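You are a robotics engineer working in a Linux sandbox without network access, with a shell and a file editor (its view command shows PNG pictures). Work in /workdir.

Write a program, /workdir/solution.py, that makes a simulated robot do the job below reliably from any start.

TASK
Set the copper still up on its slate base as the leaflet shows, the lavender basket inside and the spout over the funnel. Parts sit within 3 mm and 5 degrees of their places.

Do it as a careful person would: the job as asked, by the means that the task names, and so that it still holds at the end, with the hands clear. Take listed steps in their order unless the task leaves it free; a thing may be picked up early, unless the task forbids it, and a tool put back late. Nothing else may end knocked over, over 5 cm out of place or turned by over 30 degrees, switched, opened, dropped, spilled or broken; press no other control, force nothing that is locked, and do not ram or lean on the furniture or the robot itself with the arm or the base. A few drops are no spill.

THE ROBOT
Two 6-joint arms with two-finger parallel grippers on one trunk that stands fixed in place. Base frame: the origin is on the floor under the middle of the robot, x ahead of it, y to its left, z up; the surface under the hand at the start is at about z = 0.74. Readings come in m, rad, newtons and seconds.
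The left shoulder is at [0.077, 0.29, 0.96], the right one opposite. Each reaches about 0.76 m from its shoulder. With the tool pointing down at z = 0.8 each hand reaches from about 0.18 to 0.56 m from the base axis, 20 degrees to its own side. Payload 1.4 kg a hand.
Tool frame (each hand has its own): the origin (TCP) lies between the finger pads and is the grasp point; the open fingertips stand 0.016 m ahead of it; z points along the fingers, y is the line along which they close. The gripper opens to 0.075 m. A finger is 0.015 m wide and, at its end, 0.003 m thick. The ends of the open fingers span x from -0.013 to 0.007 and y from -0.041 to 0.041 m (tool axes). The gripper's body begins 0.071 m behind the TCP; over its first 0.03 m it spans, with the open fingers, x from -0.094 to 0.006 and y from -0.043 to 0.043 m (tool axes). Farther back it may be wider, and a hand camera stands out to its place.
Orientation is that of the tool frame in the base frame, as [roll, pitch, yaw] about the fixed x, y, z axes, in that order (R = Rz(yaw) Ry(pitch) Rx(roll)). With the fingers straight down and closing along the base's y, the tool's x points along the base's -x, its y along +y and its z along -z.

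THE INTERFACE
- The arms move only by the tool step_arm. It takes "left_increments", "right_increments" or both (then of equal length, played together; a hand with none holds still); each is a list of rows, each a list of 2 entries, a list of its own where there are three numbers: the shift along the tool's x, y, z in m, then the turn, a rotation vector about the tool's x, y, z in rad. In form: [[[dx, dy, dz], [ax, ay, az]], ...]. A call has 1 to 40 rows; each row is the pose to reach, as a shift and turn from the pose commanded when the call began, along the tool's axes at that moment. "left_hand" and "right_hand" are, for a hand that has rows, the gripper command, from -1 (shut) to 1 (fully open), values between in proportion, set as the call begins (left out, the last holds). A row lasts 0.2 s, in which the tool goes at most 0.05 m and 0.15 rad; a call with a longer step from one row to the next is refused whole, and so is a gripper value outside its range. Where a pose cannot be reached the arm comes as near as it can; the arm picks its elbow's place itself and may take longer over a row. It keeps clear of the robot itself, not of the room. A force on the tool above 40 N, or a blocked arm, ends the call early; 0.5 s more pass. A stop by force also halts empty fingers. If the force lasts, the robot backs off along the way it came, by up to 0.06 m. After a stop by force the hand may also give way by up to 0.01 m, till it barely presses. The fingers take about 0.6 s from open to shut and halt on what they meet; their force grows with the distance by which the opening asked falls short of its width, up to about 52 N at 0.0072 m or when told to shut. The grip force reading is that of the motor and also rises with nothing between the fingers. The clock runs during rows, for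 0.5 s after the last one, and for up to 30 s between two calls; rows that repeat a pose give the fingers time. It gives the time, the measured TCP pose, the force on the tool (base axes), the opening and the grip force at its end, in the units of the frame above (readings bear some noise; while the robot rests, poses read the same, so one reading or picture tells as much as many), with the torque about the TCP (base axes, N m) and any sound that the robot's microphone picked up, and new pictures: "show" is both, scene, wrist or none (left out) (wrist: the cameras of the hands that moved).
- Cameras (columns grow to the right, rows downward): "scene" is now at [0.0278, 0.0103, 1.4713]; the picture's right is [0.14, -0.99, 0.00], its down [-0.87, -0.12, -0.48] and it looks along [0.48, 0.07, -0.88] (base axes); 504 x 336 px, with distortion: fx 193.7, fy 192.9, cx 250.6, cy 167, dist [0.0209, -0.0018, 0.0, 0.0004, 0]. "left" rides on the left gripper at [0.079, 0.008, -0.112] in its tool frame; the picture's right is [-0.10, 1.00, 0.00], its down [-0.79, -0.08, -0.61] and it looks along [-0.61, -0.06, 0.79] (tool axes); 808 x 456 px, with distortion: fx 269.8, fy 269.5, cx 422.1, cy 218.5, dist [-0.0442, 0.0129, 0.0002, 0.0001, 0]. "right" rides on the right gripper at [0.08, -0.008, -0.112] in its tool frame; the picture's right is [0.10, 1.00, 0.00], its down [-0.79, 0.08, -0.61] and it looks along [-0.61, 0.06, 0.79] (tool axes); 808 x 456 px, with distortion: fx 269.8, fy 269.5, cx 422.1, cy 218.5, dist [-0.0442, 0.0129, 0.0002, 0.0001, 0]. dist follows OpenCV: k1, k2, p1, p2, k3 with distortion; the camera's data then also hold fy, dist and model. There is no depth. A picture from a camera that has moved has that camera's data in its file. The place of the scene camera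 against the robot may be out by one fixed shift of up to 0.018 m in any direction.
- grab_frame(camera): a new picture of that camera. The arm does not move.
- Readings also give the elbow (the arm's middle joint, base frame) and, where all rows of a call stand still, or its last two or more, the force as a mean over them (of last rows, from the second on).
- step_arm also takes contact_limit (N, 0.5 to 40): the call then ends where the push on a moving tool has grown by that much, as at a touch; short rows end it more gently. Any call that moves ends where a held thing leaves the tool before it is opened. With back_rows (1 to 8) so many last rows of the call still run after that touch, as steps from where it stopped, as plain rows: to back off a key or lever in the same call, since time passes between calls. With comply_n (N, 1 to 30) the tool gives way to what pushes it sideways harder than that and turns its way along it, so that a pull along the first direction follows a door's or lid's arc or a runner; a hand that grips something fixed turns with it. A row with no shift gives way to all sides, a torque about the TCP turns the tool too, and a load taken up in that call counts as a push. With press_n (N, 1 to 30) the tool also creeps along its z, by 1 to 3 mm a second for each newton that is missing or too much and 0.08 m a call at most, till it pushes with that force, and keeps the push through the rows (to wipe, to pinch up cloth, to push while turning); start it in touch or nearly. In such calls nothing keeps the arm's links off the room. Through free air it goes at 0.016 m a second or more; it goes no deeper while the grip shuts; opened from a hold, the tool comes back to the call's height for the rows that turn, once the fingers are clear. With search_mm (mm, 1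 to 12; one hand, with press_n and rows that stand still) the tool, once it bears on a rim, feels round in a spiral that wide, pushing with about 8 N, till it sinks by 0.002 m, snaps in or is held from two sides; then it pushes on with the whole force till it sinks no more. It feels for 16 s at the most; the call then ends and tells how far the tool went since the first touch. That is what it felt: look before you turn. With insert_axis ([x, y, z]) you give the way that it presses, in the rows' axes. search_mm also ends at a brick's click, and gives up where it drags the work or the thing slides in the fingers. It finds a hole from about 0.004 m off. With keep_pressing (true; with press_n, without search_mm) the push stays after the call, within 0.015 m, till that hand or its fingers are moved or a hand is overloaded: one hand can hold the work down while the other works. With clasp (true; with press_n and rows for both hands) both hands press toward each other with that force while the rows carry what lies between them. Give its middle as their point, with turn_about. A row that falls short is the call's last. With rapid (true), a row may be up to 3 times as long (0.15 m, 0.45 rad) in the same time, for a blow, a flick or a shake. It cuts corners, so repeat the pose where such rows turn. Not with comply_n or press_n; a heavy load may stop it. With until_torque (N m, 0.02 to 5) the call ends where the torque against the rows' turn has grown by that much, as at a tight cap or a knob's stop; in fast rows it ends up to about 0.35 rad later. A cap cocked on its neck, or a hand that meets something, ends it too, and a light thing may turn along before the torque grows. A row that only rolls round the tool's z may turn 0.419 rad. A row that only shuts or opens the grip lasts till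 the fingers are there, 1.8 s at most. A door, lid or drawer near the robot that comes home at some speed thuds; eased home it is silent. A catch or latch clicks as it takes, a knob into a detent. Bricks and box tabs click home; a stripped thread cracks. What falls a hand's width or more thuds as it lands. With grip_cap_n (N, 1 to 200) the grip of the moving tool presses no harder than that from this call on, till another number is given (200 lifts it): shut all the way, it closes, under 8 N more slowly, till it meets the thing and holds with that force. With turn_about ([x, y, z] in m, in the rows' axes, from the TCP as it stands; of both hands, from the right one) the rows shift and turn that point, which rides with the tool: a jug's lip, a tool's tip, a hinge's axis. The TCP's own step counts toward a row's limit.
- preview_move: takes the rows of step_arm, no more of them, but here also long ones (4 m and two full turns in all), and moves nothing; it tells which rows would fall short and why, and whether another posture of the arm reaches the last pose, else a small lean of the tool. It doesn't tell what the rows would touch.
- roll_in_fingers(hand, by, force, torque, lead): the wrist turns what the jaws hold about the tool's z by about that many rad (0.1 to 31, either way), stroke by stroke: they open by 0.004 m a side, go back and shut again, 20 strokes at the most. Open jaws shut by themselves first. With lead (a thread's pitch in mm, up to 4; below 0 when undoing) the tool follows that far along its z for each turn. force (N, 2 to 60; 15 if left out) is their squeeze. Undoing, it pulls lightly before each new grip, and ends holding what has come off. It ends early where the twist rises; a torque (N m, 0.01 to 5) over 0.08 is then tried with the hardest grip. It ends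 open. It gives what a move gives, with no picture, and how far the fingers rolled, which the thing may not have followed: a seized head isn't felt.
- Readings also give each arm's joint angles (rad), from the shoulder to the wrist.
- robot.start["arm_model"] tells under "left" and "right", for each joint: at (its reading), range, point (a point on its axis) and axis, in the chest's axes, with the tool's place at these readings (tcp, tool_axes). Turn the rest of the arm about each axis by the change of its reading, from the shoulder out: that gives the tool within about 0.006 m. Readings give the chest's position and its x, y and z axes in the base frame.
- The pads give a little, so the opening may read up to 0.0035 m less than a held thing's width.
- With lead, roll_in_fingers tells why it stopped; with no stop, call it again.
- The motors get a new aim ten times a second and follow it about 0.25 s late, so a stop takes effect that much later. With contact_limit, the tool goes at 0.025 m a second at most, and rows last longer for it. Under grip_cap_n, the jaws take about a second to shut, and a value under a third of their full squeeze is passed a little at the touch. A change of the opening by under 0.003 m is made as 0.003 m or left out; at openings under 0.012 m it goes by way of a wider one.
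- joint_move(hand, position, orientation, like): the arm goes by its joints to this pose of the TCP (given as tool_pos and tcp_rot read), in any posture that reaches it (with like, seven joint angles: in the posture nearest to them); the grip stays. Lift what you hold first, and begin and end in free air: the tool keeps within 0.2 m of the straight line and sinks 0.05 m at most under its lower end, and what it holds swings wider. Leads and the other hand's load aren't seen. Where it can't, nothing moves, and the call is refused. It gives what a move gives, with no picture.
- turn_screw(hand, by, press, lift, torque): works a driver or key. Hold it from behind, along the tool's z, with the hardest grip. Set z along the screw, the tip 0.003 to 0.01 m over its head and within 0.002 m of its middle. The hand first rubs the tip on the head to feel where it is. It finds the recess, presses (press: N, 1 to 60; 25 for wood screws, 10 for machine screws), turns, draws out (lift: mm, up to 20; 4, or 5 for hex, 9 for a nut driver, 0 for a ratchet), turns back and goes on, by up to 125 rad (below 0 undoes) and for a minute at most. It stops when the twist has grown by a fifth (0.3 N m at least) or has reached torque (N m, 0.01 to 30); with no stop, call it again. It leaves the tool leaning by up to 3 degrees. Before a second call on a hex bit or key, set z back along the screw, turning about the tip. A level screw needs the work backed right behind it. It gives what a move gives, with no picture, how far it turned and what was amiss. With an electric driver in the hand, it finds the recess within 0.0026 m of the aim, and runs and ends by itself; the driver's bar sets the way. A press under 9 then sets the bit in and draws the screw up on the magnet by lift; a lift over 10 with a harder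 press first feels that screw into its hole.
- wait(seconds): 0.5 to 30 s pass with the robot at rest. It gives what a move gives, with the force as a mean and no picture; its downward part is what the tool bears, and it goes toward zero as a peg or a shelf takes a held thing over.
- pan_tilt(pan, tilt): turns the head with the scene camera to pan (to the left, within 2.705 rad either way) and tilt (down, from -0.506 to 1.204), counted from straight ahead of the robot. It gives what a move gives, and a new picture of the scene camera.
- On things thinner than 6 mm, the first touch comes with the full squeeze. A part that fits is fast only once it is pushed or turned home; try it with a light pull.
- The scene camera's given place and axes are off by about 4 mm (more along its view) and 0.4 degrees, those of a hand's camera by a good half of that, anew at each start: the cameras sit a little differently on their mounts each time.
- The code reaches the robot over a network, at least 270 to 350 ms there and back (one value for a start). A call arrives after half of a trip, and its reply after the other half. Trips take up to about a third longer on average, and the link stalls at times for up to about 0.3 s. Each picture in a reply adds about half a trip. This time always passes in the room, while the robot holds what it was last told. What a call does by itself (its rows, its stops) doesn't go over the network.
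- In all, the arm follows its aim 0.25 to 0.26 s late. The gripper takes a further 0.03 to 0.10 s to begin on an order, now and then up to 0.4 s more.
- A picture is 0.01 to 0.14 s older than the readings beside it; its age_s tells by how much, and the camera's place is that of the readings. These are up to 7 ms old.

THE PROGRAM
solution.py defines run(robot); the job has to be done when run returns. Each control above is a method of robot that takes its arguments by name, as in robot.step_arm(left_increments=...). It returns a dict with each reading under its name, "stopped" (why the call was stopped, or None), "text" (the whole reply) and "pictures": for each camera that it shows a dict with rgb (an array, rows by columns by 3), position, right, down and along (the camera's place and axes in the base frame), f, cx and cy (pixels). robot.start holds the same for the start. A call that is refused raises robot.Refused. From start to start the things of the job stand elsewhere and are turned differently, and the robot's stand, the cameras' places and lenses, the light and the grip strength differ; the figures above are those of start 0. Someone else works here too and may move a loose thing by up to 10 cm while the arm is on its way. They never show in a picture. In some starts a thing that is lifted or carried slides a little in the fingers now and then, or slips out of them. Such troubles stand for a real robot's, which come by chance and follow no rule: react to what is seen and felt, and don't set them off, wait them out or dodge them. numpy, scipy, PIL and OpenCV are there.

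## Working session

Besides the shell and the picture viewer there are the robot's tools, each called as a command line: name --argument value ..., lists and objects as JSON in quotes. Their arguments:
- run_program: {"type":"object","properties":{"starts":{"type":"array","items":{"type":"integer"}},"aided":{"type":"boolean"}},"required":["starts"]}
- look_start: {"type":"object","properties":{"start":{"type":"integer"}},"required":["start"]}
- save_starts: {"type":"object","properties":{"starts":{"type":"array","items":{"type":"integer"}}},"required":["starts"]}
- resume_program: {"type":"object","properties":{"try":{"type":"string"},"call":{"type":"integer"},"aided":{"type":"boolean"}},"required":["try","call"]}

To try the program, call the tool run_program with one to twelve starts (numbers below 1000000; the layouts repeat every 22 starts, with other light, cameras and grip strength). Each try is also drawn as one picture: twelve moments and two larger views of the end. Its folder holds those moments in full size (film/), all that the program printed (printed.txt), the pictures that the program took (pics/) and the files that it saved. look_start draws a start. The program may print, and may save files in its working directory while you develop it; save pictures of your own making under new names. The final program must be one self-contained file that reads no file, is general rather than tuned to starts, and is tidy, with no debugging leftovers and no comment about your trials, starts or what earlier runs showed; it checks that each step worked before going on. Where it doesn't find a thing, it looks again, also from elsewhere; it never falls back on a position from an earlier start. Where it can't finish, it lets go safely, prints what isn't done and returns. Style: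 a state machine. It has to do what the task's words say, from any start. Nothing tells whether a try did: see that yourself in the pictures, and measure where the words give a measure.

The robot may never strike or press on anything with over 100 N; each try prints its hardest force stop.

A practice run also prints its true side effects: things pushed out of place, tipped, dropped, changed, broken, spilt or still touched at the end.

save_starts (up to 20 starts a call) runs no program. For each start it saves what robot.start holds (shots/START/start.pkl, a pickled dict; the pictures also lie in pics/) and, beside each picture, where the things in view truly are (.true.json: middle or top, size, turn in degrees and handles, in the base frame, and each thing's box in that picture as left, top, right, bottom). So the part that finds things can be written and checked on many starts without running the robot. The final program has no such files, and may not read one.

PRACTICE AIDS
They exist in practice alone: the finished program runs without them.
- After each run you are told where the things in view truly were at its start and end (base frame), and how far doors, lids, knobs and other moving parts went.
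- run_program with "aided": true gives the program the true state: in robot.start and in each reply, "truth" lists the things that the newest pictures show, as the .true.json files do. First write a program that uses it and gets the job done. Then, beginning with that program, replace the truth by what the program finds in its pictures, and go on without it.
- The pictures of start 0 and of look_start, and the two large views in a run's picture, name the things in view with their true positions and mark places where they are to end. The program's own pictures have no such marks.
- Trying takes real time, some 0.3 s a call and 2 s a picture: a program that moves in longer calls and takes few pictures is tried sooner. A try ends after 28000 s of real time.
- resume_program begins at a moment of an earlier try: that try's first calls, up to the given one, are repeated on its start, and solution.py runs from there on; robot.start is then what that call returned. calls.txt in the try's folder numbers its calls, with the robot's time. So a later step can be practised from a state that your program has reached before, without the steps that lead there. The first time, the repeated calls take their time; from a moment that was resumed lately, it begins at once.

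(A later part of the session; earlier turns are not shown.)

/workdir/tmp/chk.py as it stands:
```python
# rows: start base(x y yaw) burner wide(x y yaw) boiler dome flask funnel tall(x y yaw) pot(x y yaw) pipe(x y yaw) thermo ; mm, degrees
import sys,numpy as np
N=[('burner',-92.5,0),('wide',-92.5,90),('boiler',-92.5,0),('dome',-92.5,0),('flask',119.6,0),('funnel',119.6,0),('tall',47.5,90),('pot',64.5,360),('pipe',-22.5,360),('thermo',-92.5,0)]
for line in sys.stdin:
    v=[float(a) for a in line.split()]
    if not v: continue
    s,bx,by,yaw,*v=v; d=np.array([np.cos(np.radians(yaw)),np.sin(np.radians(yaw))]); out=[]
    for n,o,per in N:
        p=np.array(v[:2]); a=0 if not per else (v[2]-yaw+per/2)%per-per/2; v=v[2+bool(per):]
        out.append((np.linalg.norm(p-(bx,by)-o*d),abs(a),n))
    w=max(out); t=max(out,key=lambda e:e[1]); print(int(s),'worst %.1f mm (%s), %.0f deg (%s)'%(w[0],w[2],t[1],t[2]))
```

run_program --starts '[1026,1027,1028,1029]'

```text
start 1026: the program ran to its end; ended at 823 s after 307 calls; force stops 0; side effects: none; picture: runs/036_start1026/film.png
truly, at the start (base frame, m): slate still base middle [0.344, 0.034, 0.753], turned 2.0 degrees; spirit burner middle [0.405, 0.174, 0.762], turned 26.0 degrees; wide iron stand middle [0.217, 0.413, 0.77], turned -7.0 degrees; copper boiler middle [0.499, 0.476, 0.778], turned 93.0 degrees; lavender basket middle [0.278, 0.25, 0.769], turned 85.0 degrees; onion dome middle [0.368, 0.464, 0.781], turned -107.0 degrees; small glass flask middle [0.356, -0.238, 0.768], turned 14.0 degrees; enamel funnel middle [0.215, 0.151, 0.757], turned -122.0 degrees; tall iron stand middle [0.236, -0.231, 0.785], turned 108.0 degrees; cooling pot middle [0.514, -0.219, 0.785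], turned 136.0 degrees; swan neck pipe middle [0.437, -0.107, 0.786], turned 179.0 degrees; thermometer middle [0.521, -0.046, 0.749], turned 95.0 degrees; drilled oak block middle [0.37, -0.105, 0.762], turned 179.0 degrees; leaflet middle [0.681, 0.093, 0.873], turned -89.0 degrees
truly, at the end (base frame, m): slate still base middle [0.344, 0.034, 0.753], turned 2.0 degrees; spirit burner middle [0.251, 0.031, 0.78], turned -2.0 degrees; wide iron stand middle [0.253, 0.031, 0.788], turned -88.0 degrees; copper boiler middle [0.252, 0.031, 0.848], turned 19.0 degrees; onion dome middle [0.252, 0.031, 0.913], turned 163.0 degrees; small glass flask middle [0.463, 0.038, 0.786], turned 76.0 degrees; enamel funnel middle [0.462, 0.037, 0.817], turned -75.0 degrees; tall iron stand middle [0.392, 0.035, 0.803], turned 92.0 degrees; cooling pot middle [0.408, 0.037, 0.885], turned 2.0 degrees; swan neck pipe middle [0.321, 0.034, 0.956], turned 2.0 degrees; thermometer middle [0.252, 0.031, 1.012], turned -174.0 degrees; address label middle [0.26, 0.61, 0.815], turned -90.0 degrees; label feeder middle [0.286, 0.61, 0.777], turned -90.0 degrees; drilled oak block middle [0.37, -0.105, 0.762], turned 179.0 degrees
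truly, parts that move: brown carton right bottom flap turns from 90 (shut) to 0 (open) degrees: -0 at the start, -0 to -0 on the way, -0 at the end; brown carton right top flap turns from 90 (shut) to 0 (open) degrees: -0 at the start, -0 to -0 on the way, -0 at the end; brown carton right wall turns from 90 (shut) to 0 (open) degrees: 2 at the start, 2 to 2 on the way, 2 at the end; brown carton back bottom flap turns from 90 (shut) to 0 (open) degrees: 0 at the start, 0 to 0 on the way, 0 at the end
basket: the left arm was halted: stopped in row 5 (left hand): the held thing left the tool; the commanded pose is now the measured one
The still is set up.

start 1027: the program ran to its end; ended at 643 s after 258 calls; force stops 0; side effects: none; picture: runs/036_start1027/film.png
truly, at the start (base frame, m): slate still base middle [0.356, 0.044, 0.753], turned -86.0 degrees; spirit burner middle [0.283, 0.271, 0.762], turned -29.0 degrees; wide iron stand middle [0.302, 0.416, 0.77], turned -21.0 degrees; copper boiler middle [0.462, 0.401, 0.778], turned 177.0 degrees; lavender basket middle [0.501, 0.019, 0.769], turned -40.0 degrees; onion dome middle [0.511, 0.155, 0.781], turned 3.0 degrees; small glass flask middle [0.421, -0.3, 0.768], turned 116.0 degrees; enamel funnel middle [0.236, -0.087, 0.757], turned -91.0 degrees; tall iron stand middle [0.313, -0.255, 0.785], turned -180.0 degrees; cooling pot middle [0.526, -0.294, 0.785], turned 0.0 degrees; swan neck pipe middle [0.47, -0.147, 0.759], turned 115.0 degrees; thermometer middle [0.212, -0.024, 0.749], turned -79.0 degrees; drilled oak block middle [0.367, -0.172, 0.762], turned 180.0 degrees; leaflet middle [0.674, 0.017, 0.873], turned -90.0 degrees
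truly, at the end (base frame, m): slate still base middle [0.356, 0.044, 0.753], turned -86.0 degrees; spirit burner middle [0.35, 0.136, 0.78], turned -55.0 degrees; wide iron stand middle [0.349, 0.136, 0.788], turned -87.0 degrees; copper boiler middle [0.349, 0.136, 0.848], turned 137.0 degrees; onion dome middle [0.349, 0.136, 0.913], turned -9.0 degrees; small glass flask middle [0.364, -0.075, 0.786], turned 151.0 degrees; enamel funnel middle [0.364, -0.076, 0.817], turned -102.0 degrees; tall iron stand middle [0.359, -0.004, 0.803], turned -176.0 degrees; cooling pot middle [0.361, -0.02, 0.885], turned -86.0 degrees; swan neck pipe middle [0.354, 0.067, 0.956], turned -86.0 degrees; thermometer middle [0.35, 0.137, 1.012], turned 67.0 degrees; address label middle [0.26, 0.56, 0.815], turned -90.0 degrees; label feeder middle [0.286, 0.56, 0.777], turned -90.0 degrees; drilled oak block middle [0.368, -0.172, 0.762], turned 180.0 degrees; brown carton back bottom flap middle [0.234, 0.785, 0.751], turned to 0.0 degrees (shut 90.0, open 0.0); brown carton back wall middle [0.323, 0.785, 0.751], turned to 178.0 degrees (shut 90.0, open 0.0)
truly, parts that move: brown carton right bottom flap turns from 90 (shut) to 0 (open) degrees: -0 at the start, -0 to -0 on the way, -0 at the end; brown carton right top flap turns from 90 (shut) to 0 (open) degrees: -0 at the start, -0 to -0 on the way, -0 at the end; brown carton back bottom flap turns from 90 (shut) to 0 (open) degrees: 0 at the start, 0 to 0 on the way, 0 at the end; brown carton back wall turns from 90 (shut) to 0 (open) degrees: 178 at the start, 178 to 178 on the way, 178 at the end
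The still is set up.

start 1028: the program ran to its end; ended at 766 s after 303 calls; force stops 0; side effects: none; picture: runs/036_start1028/film.png
truly, at the start (base frame, m): slate still base middle [0.326, -0.011, 0.753], turned 89.0 degrees; spirit burner middle [0.466, -0.007, 0.762], turned -111.0 degrees; wide iron stand middle [0.31, 0.322, 0.77], turned -179.0 degrees; copper boiler middle [0.645, 0.354, 0.778], turned 120.0 degrees; lavender basket middle [0.288, 0.204, 0.769], turned 20.0 degrees; onion dome middle [0.482, 0.138, 0.781], turned 174.0 degrees; small glass flask middle [0.394, -0.307, 0.768], turned 91.0 degrees; enamel funnel middle [0.215, 0.004, 0.757], turned -152.0 degrees; tall iron stand middle [0.273, -0.387, 0.785], turned -128.0 degrees; cooling pot middle [0.491, -0.35, 0.785], turned 94.0 degrees; swan neck pipe middle [0.448, -0.229, 0.786], turned 179.0 degrees; thermometer middle [0.481, -0.14, 0.749], turned -89.0 degrees; drilled oak block middle [0.381, -0.228, 0.762], turned 179.0 degrees; leaflet middle [0.664, -0.071, 0.873], turned -91.0 degrees
truly, at the end (base frame, m): slate still base middle [0.326, -0.011, 0.753], turned 89.0 degrees; spirit burner middle [0.324, -0.103, 0.78], turned -127.0 degrees; wide iron stand middle [0.325, -0.103, 0.788], turned 89.0 degrees; copper boiler middle [0.324, -0.103, 0.848], turned 59.0 degrees; onion dome middle [0.325, -0.103, 0.913], turned 148.0 degrees; small glass flask middle [0.328, 0.109, 0.786], turned 151.0 degrees; enamel funnel middle [0.327, 0.109, 0.817], turned -123.0 degrees; tall iron stand middle [0.326, 0.036, 0.803], turned -91.0 degrees; cooling pot middle [0.327, 0.053, 0.885], turned 89.0 degrees; swan neck pipe middle [0.326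, -0.033, 0.956], turned 89.0 degrees; thermometer middle [0.325, -0.102, 1.012], turned 166.0 degrees; address label middle [0.26, 0.51, 0.815], turned -90.0 degrees; label feeder middle [0.286, 0.51, 0.777], turned -90.0 degrees; drilled oak block middle [0.381, -0.228, 0.762], turned 179.0 degrees; brown carton right bottom flap middle [0.238, 0.7, 0.744], turned to -0.0 degrees (shut 90.0, open 0.0); brown carton back bottom flap middle [0.234, 0.735, 0.751], turned to 0.0 degrees (shut 90.0, open 0.0)
truly, parts that move: brown carton back bottom flap turns from 90 (shut) to 0 (open) degrees: 0 at the start, 0 to 0 on the way, 0 at the end; brown carton back wall turns from 90 (shut) to 0 (open) degrees: 178 at the start, 178 to 178 on the way, 178 at the end; brown carton right bottom flap turns from 90 (shut) to 0 (open) degrees: -0 at the start, -0 to -0 on the way, -0 at the end; brown carton right top flap turns from 90 (shut) to 0 (open) degrees: -0 at the start, -0 to -0 on the way, -0 at the end; brown carton right wall turns from 90 (shut) to 0 (open) degrees: 2 at the start, 2 to 2 on the way, 2 at the end
dome: it is caught on the rim of its seat
The still is set up.

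start 1029: the program ran to its end; ended at 742 s after 262 calls; force stops 0; side effects: none; picture: runs/036_start1029/film.png
truly, at the start (base frame, m): slate still base middle [0.416, 0.011, 0.753], turned -88.0 degrees; spirit burner middle [0.288, 0.207, 0.762], turned -180.0 degrees; wide iron stand middle [0.318, 0.362, 0.77], turned 25.0 degrees; copper boiler middle [0.495, 0.264, 0.778], turned 11.0 degrees; lavender basket middle [0.357, 0.244, 0.769], turned -89.0 degrees; onion dome middle [0.559, -0.04, 0.781], turned -176.0 degrees; small glass flask middle [0.463, -0.352, 0.768], turned 29.0 degrees; enamel funnel middle [0.304, -0.025, 0.757], turned -178.0 degrees; tall iron stand middle [0.3, -0.337, 0.785], turned -97.0 degrees; cooling pot middle [0.583, -0.339, 0.785], turned -98.0 degrees; swan neck pipe middle [0.465, -0.197, 0.777], turned 173.0 degrees; thermometer middle [0.236, 0.06, 0.749], turned -55.0 degrees; drilled oak block middle [0.431, -0.225, 0.762], turned 179.0 degrees; leaflet middle [0.726, 0.008, 0.873], turned -92.0 degrees; address label middle [0.31, 0.51, 0.815], turned -90.0 degrees
truly, at the end (base frame, m): slate still base middle [0.416, 0.011, 0.753], turned -88.0 degrees; spirit burner middle [0.413, 0.102, 0.78], turned -178.0 degrees; wide iron stand middle [0.412, 0.103, 0.788], turned 2.0 degrees; copper boiler middle [0.412, 0.102, 0.848], turned -16.0 degrees; onion dome middle [0.413, 0.103, 0.913], turned -175.0 degrees; small glass flask middle [0.42, -0.108, 0.786], turned 61.0 degrees; enamel funnel middle [0.42, -0.108, 0.817], turned 154.0 degrees; tall iron stand middle [0.418, -0.038, 0.803], turned -88.0 degrees; cooling pot middle [0.418, -0.054, 0.885], turned -88.0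 degrees; swan neck pipe middle [0.416, 0.033, 0.956], turned -89.0 degrees; thermometer middle [0.414, 0.103, 1.012], turned 123.0 degrees; address label middle [0.31, 0.51, 0.815], turned -90.0 degrees; label feeder middle [0.336, 0.51, 0.777], turned -90.0 degrees; drilled oak block middle [0.431, -0.225, 0.762], turned 179.0 degrees; brown carton back bottom flap middle [0.284, 0.735, 0.751], turned to 0.0 degrees (shut 90.0, open 0.0); brown carton back wall middle [0.373, 0.735, 0.751], turned to 178.0 degrees (shut 90.0, open 0.0)
truly, parts that move: brown carton back bottom flap turns from 90 (shut) to 0 (open) degrees: 0 at the start, 0 to 0 on the way, 0 at the end; brown carton right bottom flap turns from 90 (shut) to 0 (open) degrees: -0 at the start, -0 to -0 on the way, -0 at the end; brown carton right top flap turns from 90 (shut) to 0 (open) degrees: -0 at the start, -0 to -0 on the way, -0 at the end; brown carton right wall turns from 90 (shut) to 0 (open) degrees: 2 at the start, 2 to 2 on the way, 2 at the end; brown carton back wall turns from 90 (shut) to 0 (open) degrees: 178 at the start, 178 to 178 on the way, 178 at the end
tall stand: not where it was: tall stand
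The still is set up.
```

```bash
cd /workdir && python tmp/chk.py <<'E'
1026 344 34 2  251 31  253 31 -88  252 31  252 31  463 38  462 37  392 35 92  408 37 2  321 34 2  252 31
1027 356 44 -86  350 136  349 136 -87  349 136  349 136  364 -75  364 -76  359 -4 -176  361 -20 -86  354 67 -86  350 137
1028 326 -11 89  324 -103  325 -103 89  324 -103  325 -103  328 109  327 109  326 36 -91  327 53 89  326 -33 89  325 -102
1029 416 11 -88  413 102  412 103 2  412 102  413 103  420 -108  420 -108  418 -38 -88  418 -54 -88  416 33 -89  414 103 
E
ls runs/036_start1026 runs/036_start1026/film; ls runs/036_start1026/pics | wc -l; cat runs/036_start1026/printed.txt; grep -n "left the tool" runs/036_start1026/calls.txt; cat tmp/v2.py
```

```text
1026 worst 1.9 mm (funnel), 0 deg (burner)
1027 worst 0.9 mm (thermo), 1 deg (wide)
1028 worst 1.6 mm (thermo), 0 deg (burner)
1029 worst 1.6 mm (boiler), 1 deg (pipe)
runs/036_start1026:
calls.txt
film
film.png
pics
printed.txt
solution.py

runs/036_start1026/film:
00_0s.png
01_30s.png
02_56s.png
03_121s.png
04_155s.png
05_195s.png
06_253s.png
07_345s.png
08_429s.png
09_561s.png
10_703s.png
11_823s.png
188
basket: the left arm was halted: stopped in row 5 (left hand): the held thing left the tool; the commanded pose is now the measured one
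The still is set up.
from surveytest import *
run=run_dir(sys.argv[1]); c=np.array(eval(sys.argv[2])); ims=[]; w=World()
for f in sorted(glob.glob(run+'/pics/*.png')):
    h=f[:-4].split('_')[-1]; n=int(os.path.basename(f)[:3])
    if h in HANDS and int(sys.argv[3])<=n<=int(sys.argv[4]):
        pic=json.load(open(f[:-4]+'.json')); pic['rgb']=cv2.imread(f)[...,::-1].copy()
        v=View(w.arms[h],pic,solve_joints(h,camera_pose(pic)@inverse(MOUNT[h]))[0],0.03)
        if v.project(c[None])[1][0]:
            im=crop(v,[],c,.1,250); cv2.putText(im,str(n),(3,14),0,.5,(255,255,0)); ims.append(im)
sheet(ims[:int(sys.argv[5])] if len(sys.argv)>5 else ims[-10:],5)
```

View /workdir/runs/036_start1026/film.png

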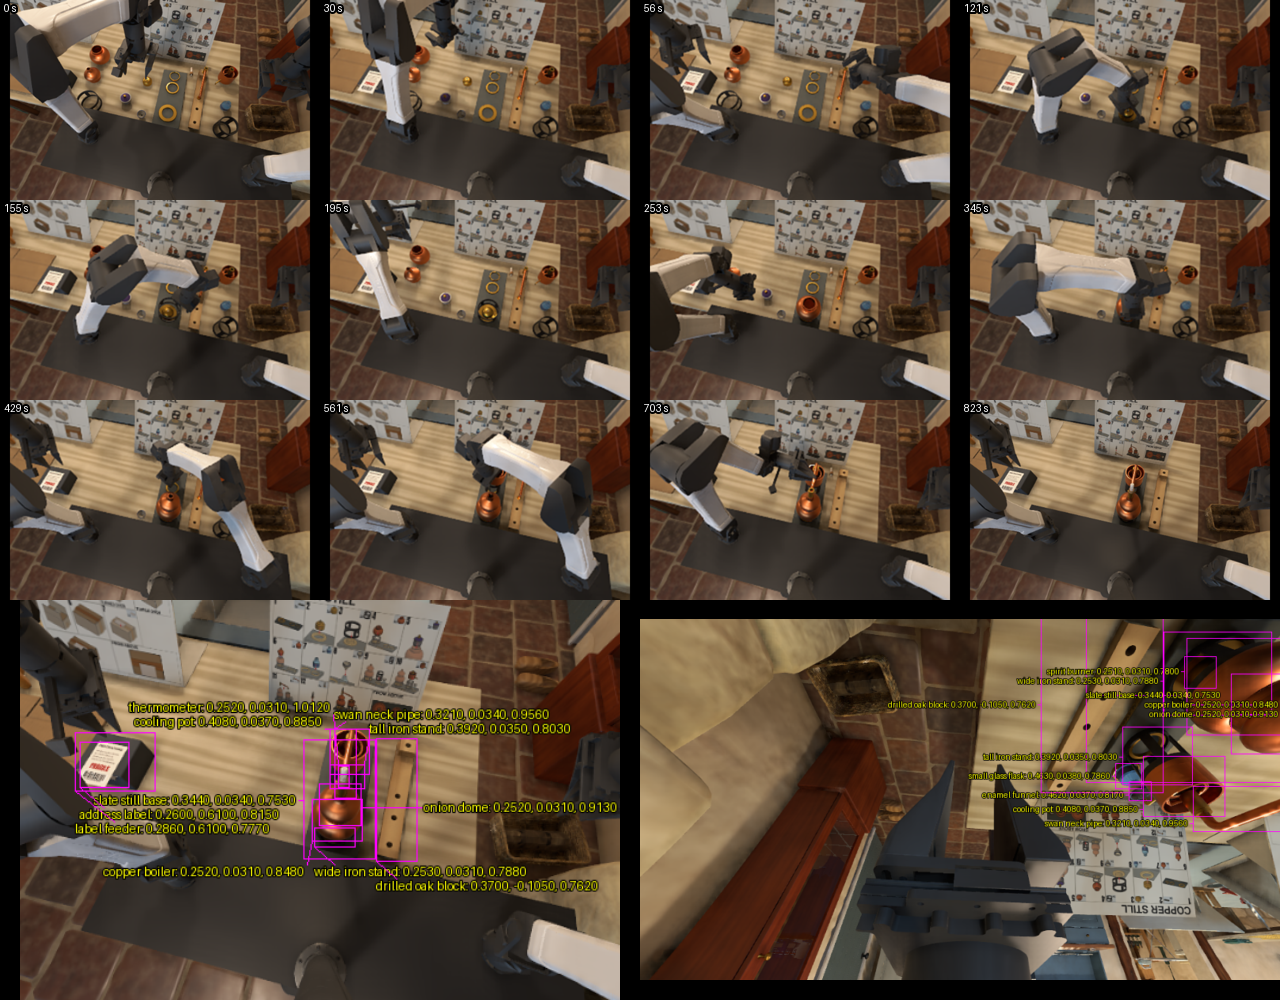

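```bash
cd /workdir && sed -n '85,150p' runs/036_start1026/calls.txt | cut -c1-110; ls runs/036_start1026/pics | grep png | tr '\n' ' '; cat py; cat tb | head
```

```text
85 243.8 s step_arm
86 244.8 s step_arm
87 246.1 s step_arm
88 253.1 s step_arm
89 259.0 s step_arm
90 277.6 s step_arm
91 285.5 s step_arm
92 310.4 s step_arm
93 313.6 s step_arm
94 316.3 s step_arm
95 317.5 s step_arm
96 318.8 s step_arm
97 320.6 s step_arm
98 325.3 s step_arm
99 327.3 s step_arm
100 328.6 s step_arm
101 329.8 s step_arm
102 331.3 s step_arm
103 332.5 s step_arm
104 334.0 s step_arm
105 335.2 s step_arm
106 336.7 s step_arm
107 338.1 s step_arm
108 339.6 s step_arm
109 340.9 s step_arm
110 341.9 s step_arm
111 344.0 s step_arm
112 345.2 s step_arm
113 346.5 s step_arm
114 347.8 s step_arm
115 349.0 s step_arm
116 350.1 s step_arm
117 352.9 s step_arm
118 362.1 s step_arm
119 364.9 s step_arm
120 367.2 s step_arm
121 368.5 s step_arm
122 370.3 s step_arm
123 377.6 s step_arm
124 380.0 s step_arm
125 381.2 s step_arm
126 382.5 s step_arm
127 383.9 s step_arm
128 385.4 s step_arm
129 386.4 s step_arm
130 388.8 s step_arm
131 390.1 s step_arm
132 391.3 s step_arm
133 392.6 s step_arm
134 393.6 s step_arm
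135 396.3 s step_arm
136 403.4 s step_arm
137 407.3 s step_arm
138 410.6 s step_arm
139 413.6 s step_arm
140 414.8 s step_arm
141 416.1 s step_arm
142 417.8 s step_arm
143 419.5 s step_arm
144 424.7 s step_arm
145 426.8 s step_arm
146 428.0 s step_arm
147 429.3 s step_arm
148 430.5 s step_arm
149 431.8 s step_arm
150 433.0 s step_arm
000_left.png 000_right.png 000_scene.png 003_left.png 005_left.png 006_left.png 008_left.png 009_left.png 011_left.png 012_left.png 014_left.png 017_right.png 018_right.png 020_right.png 021_right.png 023_right.png 024_right.png 026_right.png 027_right.png 030_left.png 032_left.png 037_left.png 045_left.png 052_left.png 053_left.png 055_left.png 061_left.png 063_left.png 076_left.png 082_left.png 084_left.png 086_left.png 090_left.png 098_left.png 103_left.png 104_left.png 105_left.png 112_left.png 114_left.png 115_left.png 117_left.png 118_left.png 120_left.png 125_left.png 138_left.png 146_left.png 147_left.png 148_left.png 153_left.png 160_left.png 166_left.png 168_right.png 170_right.png 176_right.png 184_right.png 190_right.png 192_left.png 194_left.png 199_left.png 207_left.png 213_left.png 215_right.png 216_right.png 223_right.png 229_right.png 236_right.png 237_right.png 238_right.png 244_right.png 254_right.png 255_right.png 259_right.png 262_left.png 264_right.png 266_right.png 272_right.png 280_right.png 283_left.png 284_left.png 290_left.png 291_right.png 300_left.png 304_left.png 306_right.png 307_right.png 314_right.png 321_right.png 322_right.png 323_right.png 330_right.png 341_right.png 347_right.png 348_right.png 350_left.png #!/bin/bash
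export PYTHONPATH=/workdir/dev:$PYTHONPATH
export OMP_NUM_THREADS=1 OPENBLAS_NUM_THREADS=1
cd /workdir; exec python "$@"
#!/bin/bash
cd /workdir; python build.py; printf '%s\n' "${@:-burner wide_stand boiler basket dome flask funnel tall_stand pot pipe thermometer}" | xargs -P2 -n1 ./py tmp/tumble.py
```

```bash
cd /workdir && ./py tmp/v2.py 036_start1026 '(0.252,0.031,0.875)' 86 148 15
```

```text
(no output)
```

View /workdir/tmp/a.png

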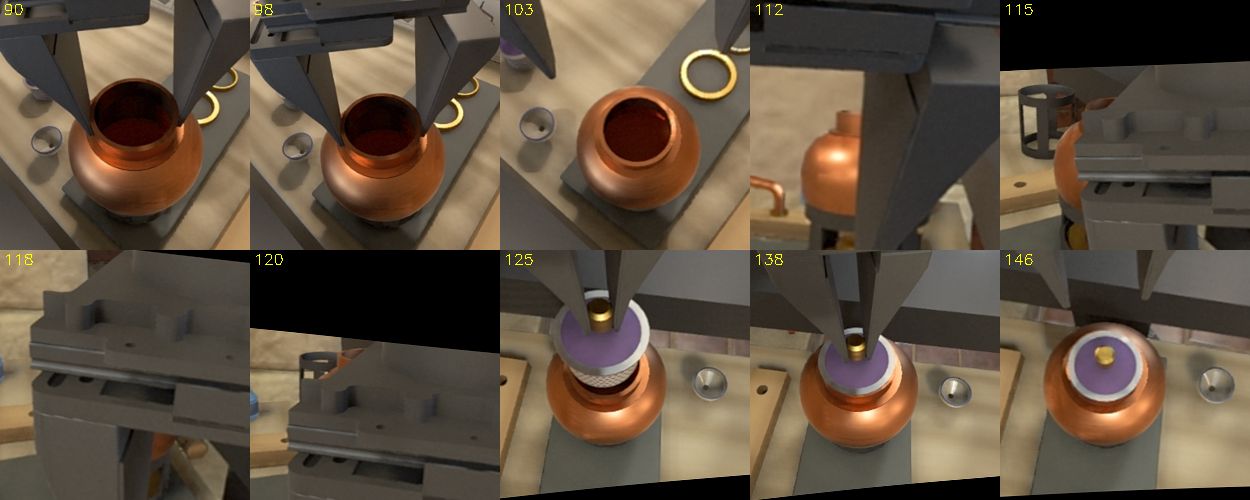

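```bash
cd /workdir; for d in runs/*; do if ! grep -q "truth" $d/solution.py 2>/dev/null; then echo "$d | $(tail -n 1 $d/printed.txt | cut -c1-140)"; fi; done | head -70; ls runs | cut -d_ -f1 | uniq -c | tr '\n' ';'
```

```text
runs/002_start1 | 
runs/004_start3 | head pan, tilt: [0.098, 0.799]
runs/005_start3 | 1798406589.5112355
runs/006_start3 | rings [-0.1855  0.5395 -0.8213] 0.22138007561313844 [ 1.8722 -1.3326  1.8614 -0.0079 -0.0455 -0.48  ]
runs/007_start13 | 
runs/007_start4 | 
runs/008_start0 | 
runs/008_start11 | 
runs/008_start15 | 
runs/008_start17 | 
runs/008_start19 | 
runs/008_start2 | 
runs/008_start21 | 
runs/008_start31 | 
runs/008_start6 | 
runs/008_start8 | 
runs/010_start9 | 
runs/016_start1 | 
runs/017_start1 | 
runs/017_start6 | 
runs/018_start11 | 
runs/019_start11 | 
runs/019_start6 | 
runs/020_start18 | 
runs/022_start3 | 
runs/030_start1000 | Not done: thermometer
runs/030_start1001 | The still is set up.
runs/030_start1002 | The still is set up.
runs/030_start1003 | The still is set up.
runs/030_start1004 | The still is set up.
runs/030_start1005 | The still is set up.
runs/030_start1006 | The still is set up.
runs/030_start1007 | The still is set up.
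runs/034_start1008 | The still is set up.
runs/034_start1009 | The still is set up.
runs/034_start1010 | The still is set up.
runs/034_start1011 | The still is set up.
runs/034_start1012 | The still is set up.
runs/034_start1013 | The still is set up.
runs/034_start1014 | The still is set up.
runs/034_start1015 | The still is set up.
runs/034_start1016 | The still is set up.
runs/035_start1017 | The still is set up.
runs/035_start1018 | The still is set up.
runs/035_start1019 | The still is set up.
runs/035_start1020 | The still is set up.
runs/035_start1021 | The still is set up.
runs/035_start1022 | The still is set up.
runs/035_start1023 | The still is set up.
runs/035_start1024 | The still is set up.
runs/035_start1025 | The still is set up.
runs/036_start1026 | The still is set up.
runs/036_start1027 | The still is set up.
runs/036_start1028 | The still is set up.
runs/036_start1029 | The still is set up.
      1 002;      1 004;      1 005;      1 006;      2 007;     10 008;      1 009;      1 010;      1 011;      4 012;      8 013;      1 014;      1 015;      1 016;      2 017;      1 018;      2 019;      1 020;      1 022;      9 023;      8 024;      8 025;      8 026;      8 027;      8 028;      8 029;      8 030;      8 031;      1 032;      9 033;      9 034;      9 035;      4 036;tail: cannot open 'runs/002_start1/printed.txt' for reading: No such file or directory
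```

```bash
cd /workdir && for d in runs/002_start1 runs/004_start3 runs/005_start3 runs/006_start3 runs/007_start4 runs/007_start13; do echo "== $d $(wc -l < $d/solution.py) lines, $(wc -l < $d/calls.txt 2>/dev/null) calls"; tail -n 25 $d/solution.py | head -25 | cut -c1-130 | tail -8; done; ls -d runs/00*; cmp solution.py runs/036_start1029/solution.py && echo "final == last run"
```

```text
== runs/002_start1  lines,  calls
== runs/004_start3 25 lines, 15 calls
    for y in (0.21,0.11,0.01):
      for (x,z,pt) in ((0.57,0.97,30),(0.53,0.87,30)):
        jm('left',[x,y,z],pose(0,pt))
        r=robot.grab_frame(camera='left'); log.append(r)
    jm('left',[0.25,0.5,1.0],pose())
    r=robot.pan_tilt(pan=0.1,tilt=0.8); log.append(r); print(r['text'])
    r=robot.pan_tilt(pan=0.1,tilt=1.1); log.append(r)
    pickle.dump(log,open('log.pkl','wb'))
== runs/005_start3 28 lines, 101 calls
        q=ik(m.cmd[h],h)
        while views:
            i=int(np.argmin([np.abs(v[0]-q).sum() for v in views])); q,M=views.pop(i)
            m.go(h,M); r=m.snap(h)
            print(h,q,m.err(h),'fk',(fk(joints(m.r,h),h)[:3,3]-tool(m.r,h)[:3,3])*1000,m.r[h+'_force'])
        m.go(h,T(orient(),(0.3,-0.25*SIDE[h],1.0)),park[h])
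    r=m.snap('scene'); print(r.keys()); print(time.time())
    m.save()
== runs/006_start3 58 lines, 158 calls
        if best is None or s>best[0]: best=(s,M)
    m.go('left',T(orient(0),(0.3,0.13,0.96))); m.go('right',best[1])
    q=ik(m.cmd['left'],'left')
    for a,op in ((0,1),(-.8,1),(-1.4,1),(-2,1),(0.7,1),(1.3,1),(2,1),(1.3,-1),(0,-1),(-1.4,-1)):
        q[5]=a; m.go('left',fk(q,'left'),left_hand=op,hold=4); m.snap('right','grip'); m.snap('left','own')
    for op in (-.6,-.2,.2,.6):
        m.go('left',fk(q,'left'),left_hand=op,hold=4); m.snap('left','own')
    m.save()
== runs/007_start4 20 lines, 52 calls
        m.go(h,park[h])
    pickle.dump(out,open('survey.pkl','wb'))
    log=[]; h='left'; M0=T(orient(-20,10),(0.4,0.15,0.9)); m.go(h,T(orient(-20,10),(0.4,0.15,0.98))); m.line(h,M0)
    def step(d,hold=1):
        M=T(None,np.array(d)/1000)@m.cmd[h]; r=m.rows(h,[M]*hold); log.append((ik(M,h),joints(r,h),M,tool(r,h),r[h+'_force']))
    step((0,0,0)); step((0,0,0))
    for d in [(0,0,3)]*4+[(0,0,-3)]*4+[(1,0,0)]*5+[(-1,0,0)]*5+[(0,1,0)]*5+[(0,-1,0)]*5: step(d)
    pickle.dump(log,open('steps.pkl','wb'))
== runs/007_start13 20 lines, 52 calls
        m.go(h,park[h])
    pickle.dump(out,open('survey.pkl','wb'))
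    log=[]; h='left'; M0=T(orient(-20,10),(0.4,0.15,0.9)); m.go(h,T(orient(-20,10),(0.4,0.15,0.98))); m.line(h,M0)
    def step(d,hold=1):
        M=T(None,np.array(d)/1000)@m.cmd[h]; r=m.rows(h,[M]*hold); log.append((ik(M,h),joints(r,h),M,tool(r,h),r[h+'_force']))
    step((0,0,0)); step((0,0,0))
    for d in [(0,0,3)]*4+[(0,0,-3)]*4+[(1,0,0)]*5+[(-1,0,0)]*5+[(0,1,0)]*5+[(0,-1,0)]*5: step(d)
    pickle.dump(log,open('steps.pkl','wb'))
runs/002_start1
runs/004_start3
runs/005_start3
runs/006_start3
runs/007_start13
runs/007_start4
runs/008_start0
runs/008_start11
runs/008_start15
runs/008_start17
runs/008_start19
runs/008_start2
runs/008_start21
runs/008_start31
runs/008_start6
runs/008_start8
runs/009_start9
final == last runbash: runs/002_start1/solution.py: No such file or directory
bash: runs/002_start1/calls.txt: No such file or directory
tail: cannot open 'runs/002_start1/solution.py' for reading: No such file or directory
```

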